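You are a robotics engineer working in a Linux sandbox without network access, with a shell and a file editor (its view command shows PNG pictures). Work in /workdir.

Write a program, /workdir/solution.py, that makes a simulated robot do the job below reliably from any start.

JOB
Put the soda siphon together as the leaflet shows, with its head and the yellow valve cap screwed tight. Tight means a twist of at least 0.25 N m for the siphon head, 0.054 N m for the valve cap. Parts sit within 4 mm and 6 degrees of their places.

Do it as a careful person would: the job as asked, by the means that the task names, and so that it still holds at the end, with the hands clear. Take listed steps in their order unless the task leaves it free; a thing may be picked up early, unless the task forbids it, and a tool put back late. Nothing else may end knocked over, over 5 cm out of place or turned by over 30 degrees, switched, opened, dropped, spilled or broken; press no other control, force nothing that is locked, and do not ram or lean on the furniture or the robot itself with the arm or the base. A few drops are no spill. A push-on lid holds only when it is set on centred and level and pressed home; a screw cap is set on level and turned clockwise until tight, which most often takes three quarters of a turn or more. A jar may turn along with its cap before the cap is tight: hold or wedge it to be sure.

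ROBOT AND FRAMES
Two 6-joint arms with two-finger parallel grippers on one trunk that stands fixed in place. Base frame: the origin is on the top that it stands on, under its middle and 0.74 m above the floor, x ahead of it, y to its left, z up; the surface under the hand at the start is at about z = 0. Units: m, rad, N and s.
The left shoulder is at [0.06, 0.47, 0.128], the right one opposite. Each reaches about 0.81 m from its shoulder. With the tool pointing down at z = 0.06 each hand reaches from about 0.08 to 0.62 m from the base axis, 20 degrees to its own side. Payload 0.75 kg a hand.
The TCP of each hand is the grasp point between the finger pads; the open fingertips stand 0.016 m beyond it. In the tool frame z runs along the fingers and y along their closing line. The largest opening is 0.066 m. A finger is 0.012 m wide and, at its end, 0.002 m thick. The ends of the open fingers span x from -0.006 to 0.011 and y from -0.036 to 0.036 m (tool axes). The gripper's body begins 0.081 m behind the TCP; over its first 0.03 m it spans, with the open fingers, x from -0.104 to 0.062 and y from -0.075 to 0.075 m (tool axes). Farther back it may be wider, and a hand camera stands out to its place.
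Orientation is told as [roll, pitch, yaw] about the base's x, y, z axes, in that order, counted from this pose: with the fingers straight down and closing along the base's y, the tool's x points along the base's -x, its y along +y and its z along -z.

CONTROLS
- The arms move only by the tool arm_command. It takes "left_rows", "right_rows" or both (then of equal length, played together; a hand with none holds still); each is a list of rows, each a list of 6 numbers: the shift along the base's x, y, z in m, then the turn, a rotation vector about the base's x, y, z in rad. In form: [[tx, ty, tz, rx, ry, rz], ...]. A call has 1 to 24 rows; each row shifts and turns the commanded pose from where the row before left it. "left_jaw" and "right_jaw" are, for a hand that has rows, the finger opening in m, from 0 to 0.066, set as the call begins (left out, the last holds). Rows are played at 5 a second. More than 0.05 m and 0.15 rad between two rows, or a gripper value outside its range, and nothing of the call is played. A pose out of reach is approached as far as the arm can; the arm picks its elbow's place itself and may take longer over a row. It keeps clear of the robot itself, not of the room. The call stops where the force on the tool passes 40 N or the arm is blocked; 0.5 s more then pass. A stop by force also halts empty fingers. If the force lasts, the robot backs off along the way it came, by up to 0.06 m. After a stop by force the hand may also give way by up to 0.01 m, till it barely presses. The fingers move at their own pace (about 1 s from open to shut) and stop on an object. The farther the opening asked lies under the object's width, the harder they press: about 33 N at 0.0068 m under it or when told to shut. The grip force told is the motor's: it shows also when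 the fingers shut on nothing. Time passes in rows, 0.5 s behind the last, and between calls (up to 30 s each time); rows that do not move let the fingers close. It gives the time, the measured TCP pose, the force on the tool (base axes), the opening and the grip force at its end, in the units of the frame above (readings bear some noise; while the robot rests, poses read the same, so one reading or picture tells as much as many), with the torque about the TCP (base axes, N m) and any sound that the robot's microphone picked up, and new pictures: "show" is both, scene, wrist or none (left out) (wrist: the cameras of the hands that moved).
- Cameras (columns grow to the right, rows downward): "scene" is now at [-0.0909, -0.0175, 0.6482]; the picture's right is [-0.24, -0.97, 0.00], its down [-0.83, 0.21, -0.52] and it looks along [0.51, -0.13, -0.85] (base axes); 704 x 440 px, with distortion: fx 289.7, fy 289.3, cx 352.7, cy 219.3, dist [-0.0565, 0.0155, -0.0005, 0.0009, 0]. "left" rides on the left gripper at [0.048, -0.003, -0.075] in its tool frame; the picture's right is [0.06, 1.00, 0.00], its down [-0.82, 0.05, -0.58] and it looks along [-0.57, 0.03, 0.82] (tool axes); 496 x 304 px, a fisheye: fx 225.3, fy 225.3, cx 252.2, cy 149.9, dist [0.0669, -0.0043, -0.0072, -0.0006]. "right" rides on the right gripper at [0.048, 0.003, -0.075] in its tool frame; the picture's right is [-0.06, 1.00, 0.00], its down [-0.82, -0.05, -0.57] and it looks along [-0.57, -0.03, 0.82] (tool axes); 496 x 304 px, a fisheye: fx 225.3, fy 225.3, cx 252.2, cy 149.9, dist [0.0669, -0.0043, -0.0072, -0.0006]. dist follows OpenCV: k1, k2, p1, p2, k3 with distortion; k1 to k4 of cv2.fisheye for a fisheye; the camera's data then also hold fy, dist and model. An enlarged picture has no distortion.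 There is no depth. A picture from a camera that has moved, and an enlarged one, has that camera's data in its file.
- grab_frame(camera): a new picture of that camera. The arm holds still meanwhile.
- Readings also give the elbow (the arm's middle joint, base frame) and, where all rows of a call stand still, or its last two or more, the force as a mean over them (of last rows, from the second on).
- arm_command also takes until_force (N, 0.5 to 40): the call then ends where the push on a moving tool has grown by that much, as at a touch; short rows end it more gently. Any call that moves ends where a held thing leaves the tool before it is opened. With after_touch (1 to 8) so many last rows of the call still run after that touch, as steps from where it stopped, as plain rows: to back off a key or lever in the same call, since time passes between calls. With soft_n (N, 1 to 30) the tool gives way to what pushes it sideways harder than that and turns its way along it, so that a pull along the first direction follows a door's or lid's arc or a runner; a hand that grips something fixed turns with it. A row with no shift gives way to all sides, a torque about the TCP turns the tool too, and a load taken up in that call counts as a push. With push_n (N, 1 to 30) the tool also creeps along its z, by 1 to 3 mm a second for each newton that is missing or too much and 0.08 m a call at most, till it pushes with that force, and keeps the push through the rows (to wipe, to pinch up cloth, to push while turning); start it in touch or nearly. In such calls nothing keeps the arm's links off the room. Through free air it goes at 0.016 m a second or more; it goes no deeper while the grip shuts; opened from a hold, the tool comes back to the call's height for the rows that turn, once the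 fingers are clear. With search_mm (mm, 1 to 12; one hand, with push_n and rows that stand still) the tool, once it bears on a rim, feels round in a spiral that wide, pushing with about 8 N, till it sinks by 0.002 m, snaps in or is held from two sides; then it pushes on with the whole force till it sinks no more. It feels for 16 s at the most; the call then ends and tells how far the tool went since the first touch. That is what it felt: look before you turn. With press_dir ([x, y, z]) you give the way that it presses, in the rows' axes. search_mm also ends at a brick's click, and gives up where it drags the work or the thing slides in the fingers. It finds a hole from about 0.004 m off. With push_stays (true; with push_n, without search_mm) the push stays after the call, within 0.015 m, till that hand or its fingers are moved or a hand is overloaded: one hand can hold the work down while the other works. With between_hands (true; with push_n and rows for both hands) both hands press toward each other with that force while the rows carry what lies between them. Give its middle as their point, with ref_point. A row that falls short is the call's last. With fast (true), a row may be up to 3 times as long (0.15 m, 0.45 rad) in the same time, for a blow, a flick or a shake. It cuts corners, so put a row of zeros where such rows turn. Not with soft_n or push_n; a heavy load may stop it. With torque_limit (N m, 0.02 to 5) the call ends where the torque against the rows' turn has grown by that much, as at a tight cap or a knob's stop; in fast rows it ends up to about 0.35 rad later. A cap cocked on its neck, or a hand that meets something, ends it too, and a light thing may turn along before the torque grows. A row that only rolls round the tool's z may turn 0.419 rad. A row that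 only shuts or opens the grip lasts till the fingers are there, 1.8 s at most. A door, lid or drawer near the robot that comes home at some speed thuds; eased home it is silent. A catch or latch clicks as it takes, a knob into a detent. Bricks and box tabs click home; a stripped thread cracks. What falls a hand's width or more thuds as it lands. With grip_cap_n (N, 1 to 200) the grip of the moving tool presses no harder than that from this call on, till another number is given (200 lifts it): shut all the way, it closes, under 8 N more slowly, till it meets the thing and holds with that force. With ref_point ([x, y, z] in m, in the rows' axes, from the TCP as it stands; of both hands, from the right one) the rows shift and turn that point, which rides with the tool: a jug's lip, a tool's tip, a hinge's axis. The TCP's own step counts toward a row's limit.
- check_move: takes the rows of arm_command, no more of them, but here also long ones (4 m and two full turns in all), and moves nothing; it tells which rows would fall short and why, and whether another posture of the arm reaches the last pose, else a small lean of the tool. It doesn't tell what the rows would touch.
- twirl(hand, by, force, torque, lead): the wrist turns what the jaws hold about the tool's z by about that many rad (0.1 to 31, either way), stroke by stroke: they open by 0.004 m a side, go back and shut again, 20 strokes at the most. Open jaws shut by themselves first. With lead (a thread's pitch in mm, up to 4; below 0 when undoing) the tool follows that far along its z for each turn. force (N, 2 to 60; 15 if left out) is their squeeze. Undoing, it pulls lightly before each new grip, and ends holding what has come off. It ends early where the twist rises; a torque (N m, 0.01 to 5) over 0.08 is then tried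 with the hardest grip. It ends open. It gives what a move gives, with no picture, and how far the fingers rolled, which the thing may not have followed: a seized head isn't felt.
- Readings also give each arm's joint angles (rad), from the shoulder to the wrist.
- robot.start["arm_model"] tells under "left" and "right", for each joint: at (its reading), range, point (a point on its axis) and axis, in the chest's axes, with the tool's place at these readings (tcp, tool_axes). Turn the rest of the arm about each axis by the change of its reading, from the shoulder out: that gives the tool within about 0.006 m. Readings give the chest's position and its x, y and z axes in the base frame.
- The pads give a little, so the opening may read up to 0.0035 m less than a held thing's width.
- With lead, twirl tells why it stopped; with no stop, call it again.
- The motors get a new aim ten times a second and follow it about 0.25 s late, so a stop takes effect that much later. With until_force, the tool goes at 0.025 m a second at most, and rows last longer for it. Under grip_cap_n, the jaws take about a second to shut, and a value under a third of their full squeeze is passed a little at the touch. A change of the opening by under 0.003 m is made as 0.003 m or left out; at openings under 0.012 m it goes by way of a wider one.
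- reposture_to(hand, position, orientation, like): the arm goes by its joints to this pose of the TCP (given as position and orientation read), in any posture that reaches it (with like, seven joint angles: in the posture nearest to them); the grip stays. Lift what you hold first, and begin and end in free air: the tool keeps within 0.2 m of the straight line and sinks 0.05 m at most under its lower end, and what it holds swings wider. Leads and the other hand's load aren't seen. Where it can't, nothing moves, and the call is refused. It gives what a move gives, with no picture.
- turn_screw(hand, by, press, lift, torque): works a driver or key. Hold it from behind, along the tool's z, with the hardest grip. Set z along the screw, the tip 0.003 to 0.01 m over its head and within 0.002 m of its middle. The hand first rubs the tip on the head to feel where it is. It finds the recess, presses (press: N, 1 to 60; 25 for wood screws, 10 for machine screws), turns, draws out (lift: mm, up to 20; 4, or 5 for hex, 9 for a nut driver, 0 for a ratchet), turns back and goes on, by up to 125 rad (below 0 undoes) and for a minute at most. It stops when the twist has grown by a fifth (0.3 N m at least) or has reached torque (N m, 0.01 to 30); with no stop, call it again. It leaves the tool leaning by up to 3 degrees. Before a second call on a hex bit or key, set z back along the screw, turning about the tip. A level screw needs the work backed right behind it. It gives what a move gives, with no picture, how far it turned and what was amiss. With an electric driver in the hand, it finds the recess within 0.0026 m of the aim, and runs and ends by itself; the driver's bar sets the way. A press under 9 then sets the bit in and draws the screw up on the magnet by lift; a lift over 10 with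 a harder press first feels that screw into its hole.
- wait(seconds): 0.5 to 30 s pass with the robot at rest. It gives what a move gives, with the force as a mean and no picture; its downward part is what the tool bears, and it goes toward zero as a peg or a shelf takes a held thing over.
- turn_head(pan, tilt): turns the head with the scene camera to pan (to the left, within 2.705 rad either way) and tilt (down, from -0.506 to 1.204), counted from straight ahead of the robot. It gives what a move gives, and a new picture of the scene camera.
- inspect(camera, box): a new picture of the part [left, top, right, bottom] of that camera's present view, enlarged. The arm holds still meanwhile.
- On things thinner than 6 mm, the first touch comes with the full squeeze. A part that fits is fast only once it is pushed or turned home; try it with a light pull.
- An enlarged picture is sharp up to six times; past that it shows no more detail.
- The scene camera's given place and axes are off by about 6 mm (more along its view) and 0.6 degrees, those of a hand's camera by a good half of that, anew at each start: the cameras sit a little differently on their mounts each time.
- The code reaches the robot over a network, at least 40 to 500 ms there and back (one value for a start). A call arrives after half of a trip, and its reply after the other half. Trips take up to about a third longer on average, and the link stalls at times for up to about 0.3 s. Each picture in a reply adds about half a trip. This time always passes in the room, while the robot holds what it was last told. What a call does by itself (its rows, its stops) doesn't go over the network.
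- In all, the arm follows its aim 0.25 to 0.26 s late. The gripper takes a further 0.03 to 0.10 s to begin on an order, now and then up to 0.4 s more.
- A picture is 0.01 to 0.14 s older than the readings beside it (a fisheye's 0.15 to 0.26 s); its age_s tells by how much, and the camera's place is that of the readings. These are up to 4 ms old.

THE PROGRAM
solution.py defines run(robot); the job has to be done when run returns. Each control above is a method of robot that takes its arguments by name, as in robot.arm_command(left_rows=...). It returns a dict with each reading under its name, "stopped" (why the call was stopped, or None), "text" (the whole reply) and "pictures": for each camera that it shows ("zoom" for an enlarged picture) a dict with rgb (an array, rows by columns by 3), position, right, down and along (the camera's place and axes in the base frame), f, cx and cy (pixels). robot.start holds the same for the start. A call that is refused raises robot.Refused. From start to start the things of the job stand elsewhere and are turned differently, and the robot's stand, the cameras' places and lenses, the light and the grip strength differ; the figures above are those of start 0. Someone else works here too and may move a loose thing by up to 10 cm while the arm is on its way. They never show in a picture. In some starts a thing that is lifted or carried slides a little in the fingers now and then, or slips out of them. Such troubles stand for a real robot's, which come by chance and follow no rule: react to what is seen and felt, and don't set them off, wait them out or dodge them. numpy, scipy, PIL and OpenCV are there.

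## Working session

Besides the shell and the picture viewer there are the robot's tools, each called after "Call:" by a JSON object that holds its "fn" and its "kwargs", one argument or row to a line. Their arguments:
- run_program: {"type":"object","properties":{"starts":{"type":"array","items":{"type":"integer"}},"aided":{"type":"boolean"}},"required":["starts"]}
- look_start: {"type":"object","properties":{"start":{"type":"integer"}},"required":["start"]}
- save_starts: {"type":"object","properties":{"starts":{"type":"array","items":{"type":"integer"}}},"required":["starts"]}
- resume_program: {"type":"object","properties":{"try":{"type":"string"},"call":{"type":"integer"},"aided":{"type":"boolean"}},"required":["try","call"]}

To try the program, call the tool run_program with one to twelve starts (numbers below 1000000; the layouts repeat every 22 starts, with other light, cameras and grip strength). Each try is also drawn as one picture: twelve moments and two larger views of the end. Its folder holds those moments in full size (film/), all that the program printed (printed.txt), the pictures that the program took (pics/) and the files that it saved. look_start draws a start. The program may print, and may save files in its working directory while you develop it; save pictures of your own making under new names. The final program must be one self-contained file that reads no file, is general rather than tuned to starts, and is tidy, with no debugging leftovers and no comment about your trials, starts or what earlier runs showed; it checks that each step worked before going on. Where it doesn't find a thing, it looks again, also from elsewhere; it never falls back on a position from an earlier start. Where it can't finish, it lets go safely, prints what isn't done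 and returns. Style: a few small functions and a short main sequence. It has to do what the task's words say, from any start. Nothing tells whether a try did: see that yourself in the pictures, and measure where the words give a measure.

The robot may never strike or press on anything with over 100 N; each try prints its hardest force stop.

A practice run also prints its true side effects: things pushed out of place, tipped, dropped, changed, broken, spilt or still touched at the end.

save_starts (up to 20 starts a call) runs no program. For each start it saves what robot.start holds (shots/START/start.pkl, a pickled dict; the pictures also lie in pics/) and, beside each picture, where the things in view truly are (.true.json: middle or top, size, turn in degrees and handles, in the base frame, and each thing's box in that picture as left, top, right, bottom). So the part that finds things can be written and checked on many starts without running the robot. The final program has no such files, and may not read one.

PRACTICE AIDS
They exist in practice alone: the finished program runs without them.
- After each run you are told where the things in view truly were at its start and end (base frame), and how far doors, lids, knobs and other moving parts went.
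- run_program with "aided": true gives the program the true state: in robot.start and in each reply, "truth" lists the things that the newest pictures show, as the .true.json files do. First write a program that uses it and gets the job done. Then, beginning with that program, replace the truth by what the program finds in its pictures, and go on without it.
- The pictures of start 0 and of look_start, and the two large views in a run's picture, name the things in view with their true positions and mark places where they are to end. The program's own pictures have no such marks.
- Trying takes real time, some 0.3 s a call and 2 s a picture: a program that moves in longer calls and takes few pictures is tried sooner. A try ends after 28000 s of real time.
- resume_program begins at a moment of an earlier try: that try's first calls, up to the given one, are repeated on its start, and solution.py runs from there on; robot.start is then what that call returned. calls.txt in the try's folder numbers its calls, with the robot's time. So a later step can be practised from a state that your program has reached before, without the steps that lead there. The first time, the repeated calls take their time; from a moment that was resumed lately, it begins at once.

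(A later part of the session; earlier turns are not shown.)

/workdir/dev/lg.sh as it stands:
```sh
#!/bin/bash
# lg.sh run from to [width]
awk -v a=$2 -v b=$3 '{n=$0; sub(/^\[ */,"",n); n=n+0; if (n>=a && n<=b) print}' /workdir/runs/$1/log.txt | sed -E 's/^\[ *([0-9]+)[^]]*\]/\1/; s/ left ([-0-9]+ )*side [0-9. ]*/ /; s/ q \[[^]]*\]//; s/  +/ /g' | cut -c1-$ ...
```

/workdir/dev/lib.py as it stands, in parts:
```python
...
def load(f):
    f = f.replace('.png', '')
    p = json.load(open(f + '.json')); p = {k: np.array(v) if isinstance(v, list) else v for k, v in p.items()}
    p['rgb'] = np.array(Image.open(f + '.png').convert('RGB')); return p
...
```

```bash
cd /workdir; sed -i "s/DBG.setdefault('seen', \[\]).append('ODDS')/DBG.setdefault('seen', []).append(f'ODDS {match.view.eye.name[0]}.{match.body.name.split()[-1][:3]}')/" src/debug.py; cat src/t1.py; ./build.sh src/e_job.py src/t1.py src/debug.py; rm -rf src_027; cp -r src src_027
```

```text
STATE, STEPS = None, slice(0, 5)
1623 solution.py
```

Call:
{"fn": "run_program", "kwargs": {
  "starts": [309,300,308,313,317,328]
}}

```text
start 309: the program ran to its end; ended at 1193 s after 729 calls; force stops 0; side effects: none; picture: runs/027_start309/film.png
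truly, at the start (base frame, m): siphon bottle middle [0.185, -0.062, 0.111], turned -73.0 degrees; neck sleeve middle [0.275, 0.202, 0.034], turned -108.0 degrees; sealing ring middle [0.253, 0.136, 0.035], turned -108.0 degrees; riser tube middle [0.231, 0.069, 0.108], turned -108.0 degrees; siphon head middle [0.033, -0.127, 0.036], turned -62.0 degrees; valve cap middle [0.144, -0.235, 0.009], turned -66.0 degrees; drying block middle [0.253, 0.136, 0.017], turned -108.0 degrees; leaflet middle [0.374, -0.405, 0.133], turned -70.0 degrees
truly, at the end (base frame, m): siphon bottle middle [0.183, -0.057, 0.111], turned -83.0 degrees; neck sleeve middle [0.183, -0.057, 0.2], turned -17.0 degrees; sealing ring middle [0.183, -0.056, 0.228], turned -18.0 degrees; riser tube middle [0.183, -0.057, 0.147], turned -57.0 degrees; siphon head middle [0.181, -0.058, 0.241], turned -61.0 degrees; valve cap middle [0.183, -0.057, 0.275], turned 61.0 degrees; leaflet middle [0.374, -0.405, 0.133], turned -70.0 degrees; drying block middle [0.253, 0.136, 0.017], turned -109.0 degrees
Setback: the right arm does not reach its place.

start 300: the program ran to its end; ended at 1603 s after 911 calls; force stops 0; side effects: none; picture: runs/027_start300/film.png
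truly, at the start (base frame, m): siphon bottle middle [0.118, -0.08, 0.111], turned -74.0 degrees; neck sleeve middle [0.213, 0.255, 0.034], turned -120.0 degrees; sealing ring middle [0.178, 0.195, 0.035], turned -120.0 degrees; riser tube middle [0.143, 0.134, 0.108], turned -120.0 degrees; siphon head middle [0.102, -0.209, 0.036], turned -97.0 degrees; valve cap middle [0.126, -0.345, 0.009], turned -55.0 degrees; leaflet middle [0.39, -0.359, 0.133], turned -73.0 degrees
truly, at the end (base frame, m): siphon bottle middle [0.125, -0.062, 0.111], turned -86.0 degrees; neck sleeve middle [0.125, -0.062, 0.2], turned -20.0 degrees; sealing ring middle [0.125, -0.061, 0.228], turned -33.0 degrees; siphon head middle [0.127, -0.061, 0.241], turned 122.0 degrees; valve cap middle [0.125, -0.062, 0.275], turned 74.0 degrees; leaflet middle [0.39, -0.359, 0.133], turned -73.0 degrees; drying block middle [0.179, 0.194, 0.017], turned -120.0 degrees
Setback: the hand does not get to the valve cap.
Setback: the valve cap has to be taken anew.

start 308: the program ran to its end; ended at 1275 s after 744 calls; force stops 0; side effects: none; picture: runs/027_start308/film.png
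truly, at the start (base frame, m): siphon bottle middle [0.185, -0.083, 0.111], turned -69.0 degrees; neck sleeve middle [0.155, 0.218, 0.034], turned -103.0 degrees; sealing ring middle [0.139, 0.149, 0.035], turned -103.0 degrees; riser tube middle [0.123, 0.081, 0.108], turned -103.0 degrees; siphon head middle [0.176, -0.263, 0.036], turned -95.0 degrees; valve cap middle [0.053, -0.272, 0.009], turned -116.0 degrees; leaflet middle [0.414, -0.355, 0.133], turned -83.0 degrees
truly, at the end (base frame, m): siphon bottle middle [0.185, -0.075, 0.111], turned -71.0 degrees; neck sleeve middle [0.185, -0.075, 0.2], turned -10.0 degrees; sealing ring middle [0.185, -0.075, 0.228], turned -11.0 degrees; riser tube middle [0.185, -0.075, 0.147], turned -38.0 degrees; siphon head middle [0.184, -0.076, 0.241], turned -40.0 degrees; valve cap middle [0.185, -0.075, 0.275], turned -17.0 degrees; leaflet middle [0.414, -0.355, 0.133], turned -83.0 degrees; drying block middle [0.139, 0.15, 0.017], turned -103.0 degrees

start 313: the program ran to its end; ended at 1518 s after 750 calls; force stops 0; side effects: none; picture: runs/027_start313/film.png
truly, at the start (base frame, m): siphon bottle middle [0.198, -0.095, 0.111], turned -124.0 degrees; neck sleeve middle [0.135, 0.242, 0.034], turned -94.0 degrees; sealing ring middle [0.13, 0.172, 0.035], turned -94.0 degrees; riser tube middle [0.126, 0.102, 0.108], turned -94.0 degrees; siphon head middle [0.027, -0.153, 0.036], turned -83.0 degrees; valve cap middle [0.185, -0.261, 0.009], turned -126.0 degrees; leaflet middle [0.41, -0.347, 0.133], turned -86.0 degrees
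truly, at the end (base frame, m): siphon bottle middle [0.195, -0.095, 0.111], turned -123.0 degrees; neck sleeve middle [0.195, -0.095, 0.199], turned -10.0 degrees; sealing ring middle [0.195, -0.095, 0.228], turned -15.0 degrees; riser tube middle [0.195, -0.096, 0.147], turned -22.0 degrees; siphon head middle [0.194, -0.096, 0.241], turned -43.0 degrees; valve cap middle [0.195, -0.095, 0.275], turned -123.0 degrees; leaflet middle [0.41, -0.347, 0.133], turned -86.0 degrees; drying block middle [0.13, 0.172, 0.017], turned -94.0 degrees

start 317: the program ran to its end; ended at 1139 s after 705 calls; force stops 0; side effects: none; picture: runs/027_start317/film.png
truly, at the start (base frame, m): siphon bottle middle [0.165, -0.108, 0.111], turned -108.0 degrees; neck sleeve middle [0.248, 0.162, 0.034], turned -102.0 degrees; sealing ring middle [0.233, 0.093, 0.035], turned -102.0 degrees; riser tube middle [0.218, 0.025, 0.108], turned -102.0 degrees; siphon head middle [0.138, -0.254, 0.036], turned -87.0 degrees; valve cap middle [0.073, -0.32, 0.009], turned -97.0 degrees; leaflet middle [0.389, -0.307, 0.133], turned -91.0 degrees
truly, at the end (base frame, m): siphon bottle middle [0.169, -0.097, 0.111], turned -116.0 degrees; neck sleeve middle [0.169, -0.098, 0.2], turned -20.0 degrees; sealing ring middle [0.169, -0.098, 0.228], turned -31.0 degrees; riser tube middle [0.169, -0.098, 0.147], turned -62.0 degrees; siphon head middle [0.168, -0.098, 0.241], turned -63.0 degrees; valve cap middle [0.169, -0.097, 0.275], turned 16.0 degrees; leaflet middle [0.389, -0.307, 0.133], turned -91.0 degrees; drying block middle [0.234, 0.092, 0.017], turned -103.0 degrees

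start 328: the program ran to its end; ended at 1736 s after 962 calls; force stops 0; side effects: none; picture: runs/027_start328/film.png
truly, at the start (base frame, m): siphon bottle middle [0.173, -0.117, 0.111], turned -77.0 degrees; neck sleeve middle [0.176, 0.264, 0.034], turned -57.0 degrees; sealing ring middle [0.215, 0.205, 0.035], turned -57.0 degrees; riser tube middle [0.253, 0.146, 0.108], turned -57.0 degrees; siphon head middle [0.152, -0.244, 0.036], turned -80.0 degrees; valve cap middle [0.007, -0.28, 0.009], turned -57.0 degrees; leaflet middle [0.364, -0.376, 0.133], turned -91.0 degrees; drying block middle [0.215, 0.205, 0.017], turned -57.0 degrees
truly, at the end (base frame, m): siphon bottle middle [0.153, -0.093, 0.111], turned -93.0 degrees; neck sleeve middle [0.153, -0.093, 0.199], turned -154.0 degrees; sealing ring middle [0.153, -0.092, 0.228], turned -96.0 degrees; riser tube middle [0.152, -0.092, 0.147], turned -29.0 degrees; siphon head middle [0.152, -0.094, 0.241], turned -64.0 degrees; valve cap middle [0.153, -0.093, 0.275], turned 129.0 degrees; leaflet middle [0.364, -0.376, 0.133], turned -91.0 degrees; drying block middle [0.215, 0.205, 0.017], turned -57.0 degrees
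Setback: the sealing ring does not go down into its place.
Setback: the left arm was stopped (stopped in row 12 (left hand): the held thing left the tool; the commanded pose is now the measured one).
Setback: the sealing ring is not where it was seen.
Setback: the right arm does not reach its place.
Setback: the right arm does not reach its place.
```

```bash
cd /workdir; for r in 309 300 308 313 317 328; do echo == $r; grep -E 'SETBACK|pull q6.*True|!!|ODDS|AFRESH' runs/027_start$r/log.txt | grep -v 'see AFRESH, s\.' | grep -v 'twist\|torque' | cut -c1-210 | sed 's/  */ /g; s/[0-9]*w [0-9]*c//'; done
```

```text
== 309
[545 804s ] pull q6 1.157 [0.09, 0.46, 0.47, 0.27, 0.21, 0.29, 0.34, 0.35, 0.41, 0.49, 0.54] True
[558 847s ] !! arm_command None ["right hand out of reach, approached as far as the arm can: row 7 (row 7: the arm can't take that pose from this posture; short by 0.011 m and 0.035 rad)"]
[560 854s ] SETBACK the right arm does not reach its place
[716 1149s ] pull q6 -0.193 [0.07, 0.09, 0.16, 0.14, 0.08, 0.12, 0.17, 0.17] True
== 300
[602 975s ] pull q6 -2.331 [0.22, 0.25, 0.28, 0.31, 0.35, 0.39, 0.38, 0.45, 0.47, 0.52] True
[632 1039s ] !! arm_command None ["right hand out of reach, approached as far as the arm can: row 1 (row 1: the arm would meet the robot's body; short by 0.003 m and 0.0 rad)"]
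[633 1040s ] !! arm_command None ["right hand out of reach, approached as far as the arm can: row 1 (row 1: the arm would meet the robot's body; short by 0.004 m and 0.0 rad)"]
[634 1041s ] !! arm_command None ["right hand out of reach, approached as far as the arm can: row 1 (row 1: the arm would meet the robot's body; short by 0.004 m and 0.0 rad)"]
[635 1042s ] SETBACK the hand does not get to the valve cap
[696 1142s ] SETBACK the valve cap has to be taken anew
[897 1555s ] pull q6 -0.256 [0.05, 0.17, 0.14, 0.16] True
== 308
[558 876s ] pull q6 -2.381 [0.22, 0.45, 0.58, 0.61] True
[731 1229s ] pull q6 0.569 [0.15, 0.16, 0.19] True
== 313
[546 1055s ] pull q6 -2.286 [0.19, 0.42, 0.51, 0.48] True
[737 1469s ] pull q6 0.581 [0.07, 0.12, 0.12, 0.13, 0.13, 0.1, 0.13, 0.11, 0.1, 0.12, 0.16, 0.2] True
== 317
[211 282s ] see l.rin 87/118 d0.7/3, r.rin 90/88 d0.7/7, s.rin 86/57 d0.8/7, l.sle 89/73 d0.2/3, r.sle 66/74 d0.9/3, s.sle 65/53 d3.0/4, ODDS s.sle, l.bot 83/123 d0.5/3, r.bot 89/160 d0.7/3, s.bot 
[534 787s ] pull q6 1.443 [0.24, 0.49, 0.63, 0.64] True
[692 1097s ] pull q6 0.570 [0.0, 0.16, 0.19, 0.18] True
== 328
[234 371s ] SETBACK the sealing ring does not go down into its place
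[243 391s ] !! arm_command stopped in row 12 (left hand): the held thing left the tool; the commanded pose is now the measured one ['stopped in row 12 (left hand): the held thing left the tool; th
[243 391s ] SETBACK the left arm was stopped (stopped in row 12 (left hand): the held thing left the tool; the commanded pose is now the measured one)
[247 395s ] see AFRESH, l.rin 4/74 d5.6/13, l.rin 4/74 d5.6/13 | [ 90. 532.1 86. ] tilt [38.8 71.2] off[-0.5 0.3 -0.6 0.8 -0.8 -1.4]
[247 395s ] SETBACK the sealing ring is not where it was seen
[628 1007s ] see l.hea 76/158 d3.9/17, r.hea 66/351 d0.1/3, s.hea 74/122 d3.6/12, l.rin 91/78 d0.8/4, r.rin 6/21 d4.8/5, s.rin 84/87 d1.1/6, l.bot 83/107 d0.7/3, r.bot 52/37 d2.7/3, s.bot 85/101 d0.
[633 1018s ] see l.hea 76/190 d0.8/6, r.hea 65/408 d0.0/3, s.hea 70/139 d1.4/5, l.rin 93/93 d0.4/3, r.rin 5/24 d5.0/3, s.rin 76/83 d0.2/3, l.bot 87/73 d0.7/3, r.bot 40/27 d3.3/3, s.bot 85/100 d0.1/3
[774 1294s ] pull q6 1.220 [0.13, 0.41, 0.45, 0.19, 0.18, 0.19, 0.28, 0.18, 0.21, 0.4, 0.32, 0.46, 0.47, 0.45, 0.45, 0.52] True
[787 1338s ] !! arm_command None ["right hand out of reach, approached as far as the arm can: row 13 (row 13: the arm can't take that pose from this posture; short by 0.017 m and 0.052 rad)"]
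[788 1342s ] SETBACK the right arm does not reach its place
[790 1352s ] !! arm_command None ["right hand out of reach, approached as far as the arm can: row 19 (row 19: the arm can't take that pose from this posture; short by 0.004 m and 0.035 rad)"]
[792 1362s ] SETBACK the right arm does not reach its place
[949 1689s ] pull q6 -0.294 [0.04, 0.17, 0.17, 0.12] True
```

View /workdir/runs/027_start328/film.png

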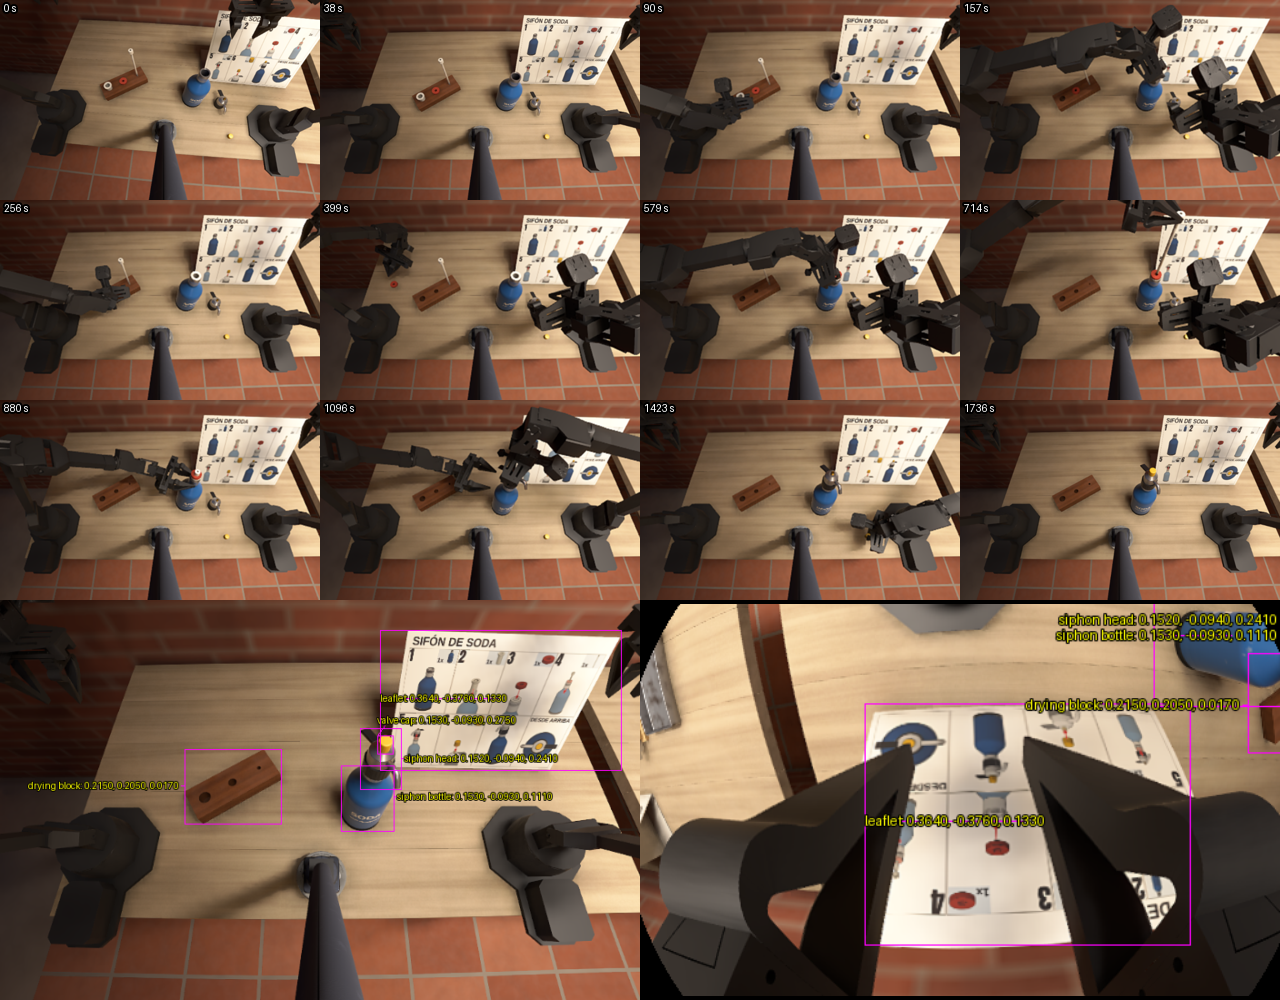

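```bash
cd /workdir; dev/lg.sh 027_start328 165 262 300; echo; dev/lg.sh 027_start328 783 800 260;  dev/lg.sh 027_start309 554 572 260
```

```text
165 left jaws 0.0 {'grip_cap_n': 8} -> 0.0312 5.9
170 left glide by [ 0. 0. 21.] err [ 0.3 0.7 -0.4] [-0.3 -0.3 0.2] F [-0.5, 0.3, -0.7] w 0.0312
172 see l.rin 87/157 d1.0/8 | [ 42. 322.8 55.8] tilt [-0.2 -0. ] off[-0.5 0.2 -0.5 0.7 -0.7 -1.4]
175 left move by [ -40. -319. 208.] to [ 172. -115. 283.] err [-0.2 0.7 1. ] [-0. 0.5 0. ] w 0.0302
176 right jaws 0.066 {} -> 0.066 0.0
179 right move by [-158. 290. -52.] to [ 61. -160. 280.] err [ 0.7 -1.9 -1.4] [-0.3 -0.1 -0.2] w 0.066
181 see r.sle 80/140 d0.5/20, r.bot 78/178 d0.2/7 | [ -0.5 0.2 199.6] tilt [-0. -0.] off[ 0.3 1.4 -0.4 -2.1 1. -4. ]
183 see l.rin 84/154 d2.8/4 | [ -0.3 -0.8 267.9] tilt [ 0. -0.1] off[-0.5 0.2 -0.5 0.7 -0.7 -1.4]
187 see l.rin 87/121 d1.4/5, r.rin 87/72 d2.9/22, s.rin 19/24 d1.8/22, l.sle 89/182 d0.9/10, r.sle 88/126 d0.1/5, s.sle 84/76 d0.3/5, l.bot 85/88 d0.1/3, r.bot 87/137 d0.2/3, s.bot 87/94 d0.4/4, s.rin 30/28 d0.2/4 | [ 1.4 -2.4 267.8] tilt [-0.1 -0.8] off[-0.5 0.3 -0.5 0.9 -0.9 -1.3]
188 left move by [ -2. 3. -22.] to [ 172. -112. 265.] err [ 0.5 -0.7 0.3] [-0.2 -0.3 0. ] w 0.0302
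192 see l.rin 88/135 d0.3/3, r.rin 79/91 d0.5/9, s.rin 54/38 d0.4/9, l.sle 88/195 d0.2/3, r.sle 85/160 d0.1/3, s.sle 89/36 d0.1/4, l.bot 80/111 d0.3/3, r.bot 82/156 d0.0/3, s.bot 88/78 d0.4/4 | [ 0.1 -0.5 246.3] tilt [-0.2 -0.4] off[-0.5 0.3 -0.5 0.9 -0.9 -1.4]
194 left glide by [-0.6 0.8 -6.2] err [ 0. 0.2 -0.2] [ 0.2 -0.1 -0. ] F [0.6, -2.9, 0.3] w 0.0302
198 see l.rin 89/127 d0.3/3, r.rin 84/95 d0.3/6, s.rin 59/38 d0.2/6, l.sle 74/144 d0.2/3, r.sle 83/147 d0.2/3, s.sle 45/24 d0.2/4, l.bot 80/136 d0.1/3, r.bot 85/159 d0.3/3, s.bot 84/76 d0.6/4 | [ -0.7 0.7 240. ] tilt [ 0.3 -0.1] off[-0.5 0.3 -0.5 0.9 -0.9 -1.4]
211 left glide by [ 0.1 -0.4 -10. ] err [ 0.5 -0.9 2.9] [-0.7 -0.2 -0. ] F [1.9, -7.2, 2.8] w 0.0302
215 see l.rin 82/120 d0.2/3, r.rin 83/91 d0.3/8, s.rin 71/45 d0.3/8, l.sle 83/96 d0.9/3, r.sle 66/96 d0.8/3, l.bot 86/127 d0.6/3, r.bot 82/150 d0.5/3, s.bot 90/68 d0.8/3 | [ 0. -0.4 232.7] tilt [-0.7 -0.3] off[-0.5 0.4 -0.6 0.9 -0.8 -1.4]
219 left glide by [-0.7 1.1 -2.7] err [ 0.2 -0.5 2.3] [-0.2 0. -0.1] F [-0.2, 6.4, -3.7] w 0.0302
223 see l.rin 84/123 d0.2/3, r.rin 85/87 d0.6/6, s.rin 74/48 d0.6/7, l.sle 84/91 d0.4/3, r.sle 71/103 d0.2/3, l.bot 80/118 d0.1/3, r.bot 89/159 d0.2/3, s.bot 89/67 d0.5/3 | [ -0.2 -0.2 232.9] tilt [-0.5 0. ] off[-0.5 0.3 -0.6 0.8 -0.8 -1.4]
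234 left glide by [-0.3 0.9 -2.8] err [-0.7 0.3 0.8] [-0.3 0.1 -0.3] F [-0.4, -0.1, -0.5] w 0.0302
234 SETBACK the sealing ring does not go down into its place
236 see l.rin 90/168 d0.4/3 | [ -1.3 0.9 231. ] tilt [-0.4 0.1] off[-0.5 0.3 -0.6 0.8 -0.8 -1.4]
241 left glide by [ 0. 0. 15.1] err [-0.6 0.1 -1.1] [-0.4 0.1 -0.1] F [-1.4, 5.9, -3.9] w 0.0302
243 !! arm_command stopped in row 12 (left hand): the held thing left the tool; the commanded pose is now the measured one ['stopped in row 12 (left hand): the held thing left the tool; the commanded pose is now the measured one']
243 left move by [ 99. 561. 6.] to [270. 450. 270.] err [ 8.9 -46.7 -175.3] [ 23.5 30.2 -18.1] w 0.016
243 SETBACK the left arm was stopped (stopped in row 12 (left hand): the held thing left the tool; the commanded pose is now the measured one)
245 see l.rin 2/118 d1.9/3, l.rin 2/118 d1.9/3 | [ 90.2 532. 86.1] tilt [38.8 71.2] off[-0.5 0.3 -0.6 0.8 -0.8 -1.4]
247 see AFRESH, l.rin 4/74 d5.6/13, l.rin 4/74 d5.6/13 | [ 90. 532.1 86. ] tilt [38.8 71.2] off[-0.5 0.3 -0.6 0.8 -0.8 -1.4]
247 SETBACK the sealing ring is not where it was seen
249 left move by [ -8. 46. 176.] to [270. 450. 270.] err [-1.1 -0.5 -3.4] [ 0.2 1.2 -0. ] w 0.0
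252 right move by [ 159. -289. 50.] to [ 220. -450. 330.] err [-0.6 0.7 1.7] [ 0.4 -0.2 -0. ] w 0.066
254 see AFRESH, s.sle 44/106 d2.2/28, s.bot 78/198 d1.2/27, s.sle 55/110 d0.6/5 | [ -0.8 0.9 199.5] tilt [-0.1 -0.1]
256 see AFRESH, s.tub 67/172 d0.8/27 | [ 79.7 263.9 108. ] tilt [-0. -0.]
258 see AFRESH, s.hea 83/371 d1.0/28 | [ -19.2 -126.9 35.5] tilt [-0. -0.]

784 left move by [ 96. 478. 75.] to [270. 450. 270.] err [ 1.4 -0.9 -1.3] [0. 0.7 0.2] w 0.0562
785 right jaws 0.051000000000000004 {} -> 0.0508 0.1
787 !! arm_command None ["right hand out of reach, approached as far as the arm can: row 13 (row 13: the arm can't take that pose from this posture; short by 0.017 m and 0.052 rad)"]
788 right move by [-144. -184. -202.] to [ 7. -280. 98.] err [ 47.1 -45.6 359.6] [ 53.9 30.5 -23.2] w 0.0508
788 SETBACK the right arm does not reach its place
790 !! arm_command None ["right hand out of reach, approached as far as the arm can: row 19 (row 19: the arm can't take that pose from this posture; short by 0.004 m and 0.035 rad)"]
792 right move by [ 166. -125. -128.] to [ 220. -450. 330.] err [-35. 4.7 21.3] [ 13.1 -11.1 10. ] w 0.0508
792 SETBACK the right arm does not reach its place
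794 right move by [ 35. -5. -21.] to [ 220. -450. 330.] err [-0.9 -0.5 -2.2] [0.3 0.5 0.2] w 0.0508
796 see AFRESH, s.hea 82/256 d0.8/27, s.bot 78/142 d0.9/5 | [ 0.3 -0.1 241. ] tilt [-0. 0.]
798 see AFRESH, s.cap 89/77 d4.9/28 | [-144.9 -185.8 9. ] tilt [ 0. -0.]
798 grip valve cap r4@0.0 up [0. 0. 1.]
799 right jaws 0.051000000000000004 {} -> 0.0508 0.1
555 left move by [ 60. 442. 71.] to [270. 450. 270.] err [ 1.3 -0.9 -4.1] [-0.2 1.2 0.3] w 0.0563
556 right jaws 0.051000000000000004 {} -> 0.051 0.0
558 !! arm_command None ["right hand out of reach, approached as far as the arm can: row 7 (row 7: the arm can't take that pose from this posture; short by 0.011 m and 0.035 rad)"]
560 right move by [ -39. -173. -201.] to [ 144. -238. 98.] err [ 20.3 -41. 253.3] [ 31.6 20.3 -69.5] w 0.051
560 SETBACK the right arm does not reach its place
562 right move by [ 56. -171. -22.] to [ 220. -450. 330.] err [-0.3 0.1 4.2] [-0.6 -0.5 0.4] w 0.051
564 see AFRESH, s.hea 77/238 d1.0/27, s.bot 86/149 d0.9/5 | [ 0.3 0.1 241. ] tilt [-0.1 0. ]
566 see AFRESH, s.cap 90/72 d4.2/28 | [ -39.7 -177.7 9. ] tilt [ 0. -0.]
566 grip valve cap r4@-0.0 up [0. 0. 1.]
567 right jaws 0.051000000000000004 {} -> 0.051 0.2
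569 right move by [ -76. 212. -236.] to [ 144. -238. 98.] err [ 0.2 -0.7 -0. ] [-0.1 0.1 0. ] w 0.051
571 see r.cap 66/66 d2.6/23 | [ -39.9 -177.9 9. ] tilt [ 0.1 -0.1] off[-0.9 -0.6 0.6 1.4 1. -3.1]
```

```bash
cd /workdir; for r in 309 300 308 313 317 328; do echo == $r; awk '/checkpoint valve cap/{f=1} f' runs/027_start$r/log.txt | grep -E 'roll [0-9]|pull' | sed 's/.*roll \([0-9.]*\) q6 \([-0-9.]*\) lag \([-0-9.]*\) T \([-0-9.]*\) \(.\).*/\4\5/; s/.*pull q6 \([-0-9.]*\)/P/' | tr '\n' ' '; echo; done
```

```text
== 309
0.04T 0.06T 0.04T 0.03T 0.07T 0.01T -0.01T 0.0T 0.0T 0.03T -0.13F P [0.07, 0.09, 0.16, 0.14, 0.08, 0.12, 0.17, 0.17] True 
== 300
0.03T 0.0T 0.04T 0.01T 0.02T 0.02T 0.04T 0.01T 0.03T 0.05T 0.08T -0.1F P [0.05, 0.17, 0.14, 0.16] True 
== 308
0.01T 0.08T 0.04T 0.08T 0.04T 0.07T 0.05T 0.06T 0.04T 0.1T -0.1F P [-0.01, 0.16, 0.08, 0.12, 0.14, 0.14, 0.1, 0.15, 0.13, 0.1, 0.1, 0.11, 0.09, 0.06, 0.07, 0.1, 0.1, 0.11, 0.1, 0.06, 0.05, 0.09, 0.11, 0.11] False -0.06F P [0.15, 0.16, 0.19] True 
== 313
-0.01T 0.06T 0.04T 0.07T 0.09T 0.07T 0.0T 0.01T 0.03T 0.03T -0.1F P [0.07, 0.12, 0.12, 0.13, 0.13, 0.1, 0.13, 0.11, 0.1, 0.12, 0.16, 0.2] True 
== 317
0.05T 0.06T 0.07T 0.05T 0.07T -0.02T 0.03T 0.03T 0.05T 0.04T -0.07F P [0.0, 0.16, 0.19, 0.18] True 
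== 328
0.04T -0.01T 0.06T 0.03T 0.07T 0.04T 0.0T 0.04T 0.01T 0.08T -0.08F P [0.04, 0.17, 0.17, 0.12] True 
```

```bash
cd /workdir; python3 - <<'EOF'
import pickle,numpy as np
np.set_printoptions(precision=3,suppress=True,linewidth=200)
for r,ns in (('328',(786,787,788,790,791,792)),('309',(557,558,559,560))):
    L=pickle.load(open(f'runs/027_start{r}/log.pkl','rb'))
    for n in ns:
        name,k,rep=L[n-1]; prev=L[n-2][2]
        if 'right_rows' not in k: print(n,name); continue
        rows=np.array(k['right_rows']); 
        print(r,n,len(rows),'sum',rows[:,:3].sum(0),'moved',np.subtract(rep['right_position'],prev['right_position']),'dt %.1f'%(rep['time']-prev['time']),'q',np.delete(rep['right_joint angles'],2),rep['stopped'])
        if 'out of reach' in rep['text']: print('    ',[l for l in rep['text'].split('\n') if 'reach' in l or 'row' in l]); print('    cum',np.cumsum(rows[:,:3],0)[[5,6,11,12,17,18]].tolist())
EOF
grep -h -c "out of reach" runs/02[2-7]_*/log.txt | tr '\n' ' '; grep -h -o "row [0-9]*: [a-z' ]*" runs/02[2-7]_*/log.txt | sed 's/row [0-9]*: //' | sort | uniq -c
```

```text
328 786 24 sum [-0.061 -0.024  0.249] moved [-0.057 -0.019  0.25 ] dt 7.4 q [ 1.353 -0.291  1.07   0.251  1.295  0.545] None
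328 787 24 sum [-0.124 -0.106 -0.344] moved [-0.08  -0.161  0.017] dt 3.4 q [ 1.651 -0.841  1.517  0.197  1.089 -0.086] None
     ["right hand out of reach, approached as far as the arm can: row 13 (row 13: the arm can't take that pose from this posture; short by 0.017 m and 0.052 rad)"]
    cum [[-0.05512700851356592, -0.10044103694334508, 0.03477171266867207], [-0.05906349354654064, -0.11792670902049196, 0.03986693647003248], [-0.0732718089175595, -0.15823827459372045, 0.016850886989409952], [-0.07927601511307555, -0.1508788676844308, -0.003511178825164496], [-0.12097591520710144, -0.0949441748092025, -0.16927631347690553], [-0.12717341338102006, -0.09237547733469001, -0.20302195750947816]]
328 788 15 sum [ 0.041 -0.049 -0.115] moved [ 0.042 -0.054 -0.115] dt 4.9 q [ 2.641 -1.098  1.768 -0.637  1.557  0.414] None
328 790 24 sum [ 0.063 -0.002 -0.05 ] moved [ 0.032 -0.    -0.031] dt 6.5 q [ 1.866 -0.979  1.751 -0.323  1.592  0.215] None
     ["right hand out of reach, approached as far as the arm can: row 19 (row 19: the arm can't take that pose from this posture; short by 0.004 m and 0.035 rad)"]
    cum [[3.871022788270312e-05, 0.0009772852337970872, -0.0033353843566183428], [0.0008228494125201644, 0.0011099240874997696, -0.004989159242723529], [0.009034333965508921, 0.002012746284625333, -0.015141779472168493], [0.011677122465467642, 0.002227459955355393, -0.017416147850936037], [0.03014187733338735, 0.0028999801782067514, -0.030518840382250778], [0.03488336756559652, 0.0027697892736346374, -0.033535400429265394]]
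328 791 24 sum [ 0.101 -0.093 -0.067] moved [ 0.099 -0.09  -0.063] dt 6.7 q [ 0.007 -0.752  1.744  0.269  1.962 -0.133] None
328 792 12 sum [-0.002 -0.02  -0.006] moved [ 0.001 -0.02  -0.007] dt 3.3 q [-0.194 -0.709  1.749  0.307  2.047 -0.159] None
309 557 24 sum [ 0.044 -0.131  0.243] moved [ 0.047 -0.124  0.244] dt 7.3 q [ 1.148 -0.264  0.972 -0.183  1.508  0.492] None
309 558 24 sum [-0.062 -0.076 -0.183] moved [-0.046 -0.13   0.082] dt 2.2 q [ 1.234 -0.632  1.101 -0.332  1.367  0.22 ] None
     ["right hand out of reach, approached as far as the arm can: row 7 (row 7: the arm can't take that pose from this posture; short by 0.011 m and 0.035 rad)"]
    cum [[-0.03769636337152674, -0.11522970559585574, 0.0742417665471874], [-0.04807801901723113, -0.13414918344134544, 0.07825828585164363], [-0.07398090932387916, -0.17328240146848448, 0.029300123253467092], [-0.07187670769538546, -0.16860668402677928, 0.010269610586440603], [-0.05992165687971038, -0.13420751239691656, -0.08016456887092693], [-0.05878932409345752, -0.12779145879573847, -0.09164772698262391]]
309 559 24 sum [-0.017  0.038 -0.271] moved [-0.013  0.035 -0.271] dt 5.6 q [ 0.684 -0.703  1.854  0.415  1.531 -0.724] None
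309 560 1 sum [0.001 0.002 0.005] moved [-0.001 -0.     0.   ] dt 0.9 q [ 0.681 -0.703  1.854  0.422  1.536 -0.73 ] None
0 17 0 0 5 2 1 0 0 0 3 0 3 0 1 0 0 2       3 the arm can't take that pose from this posture
      1 the arm is stretched
     30 the arm would meet the robot's body
```

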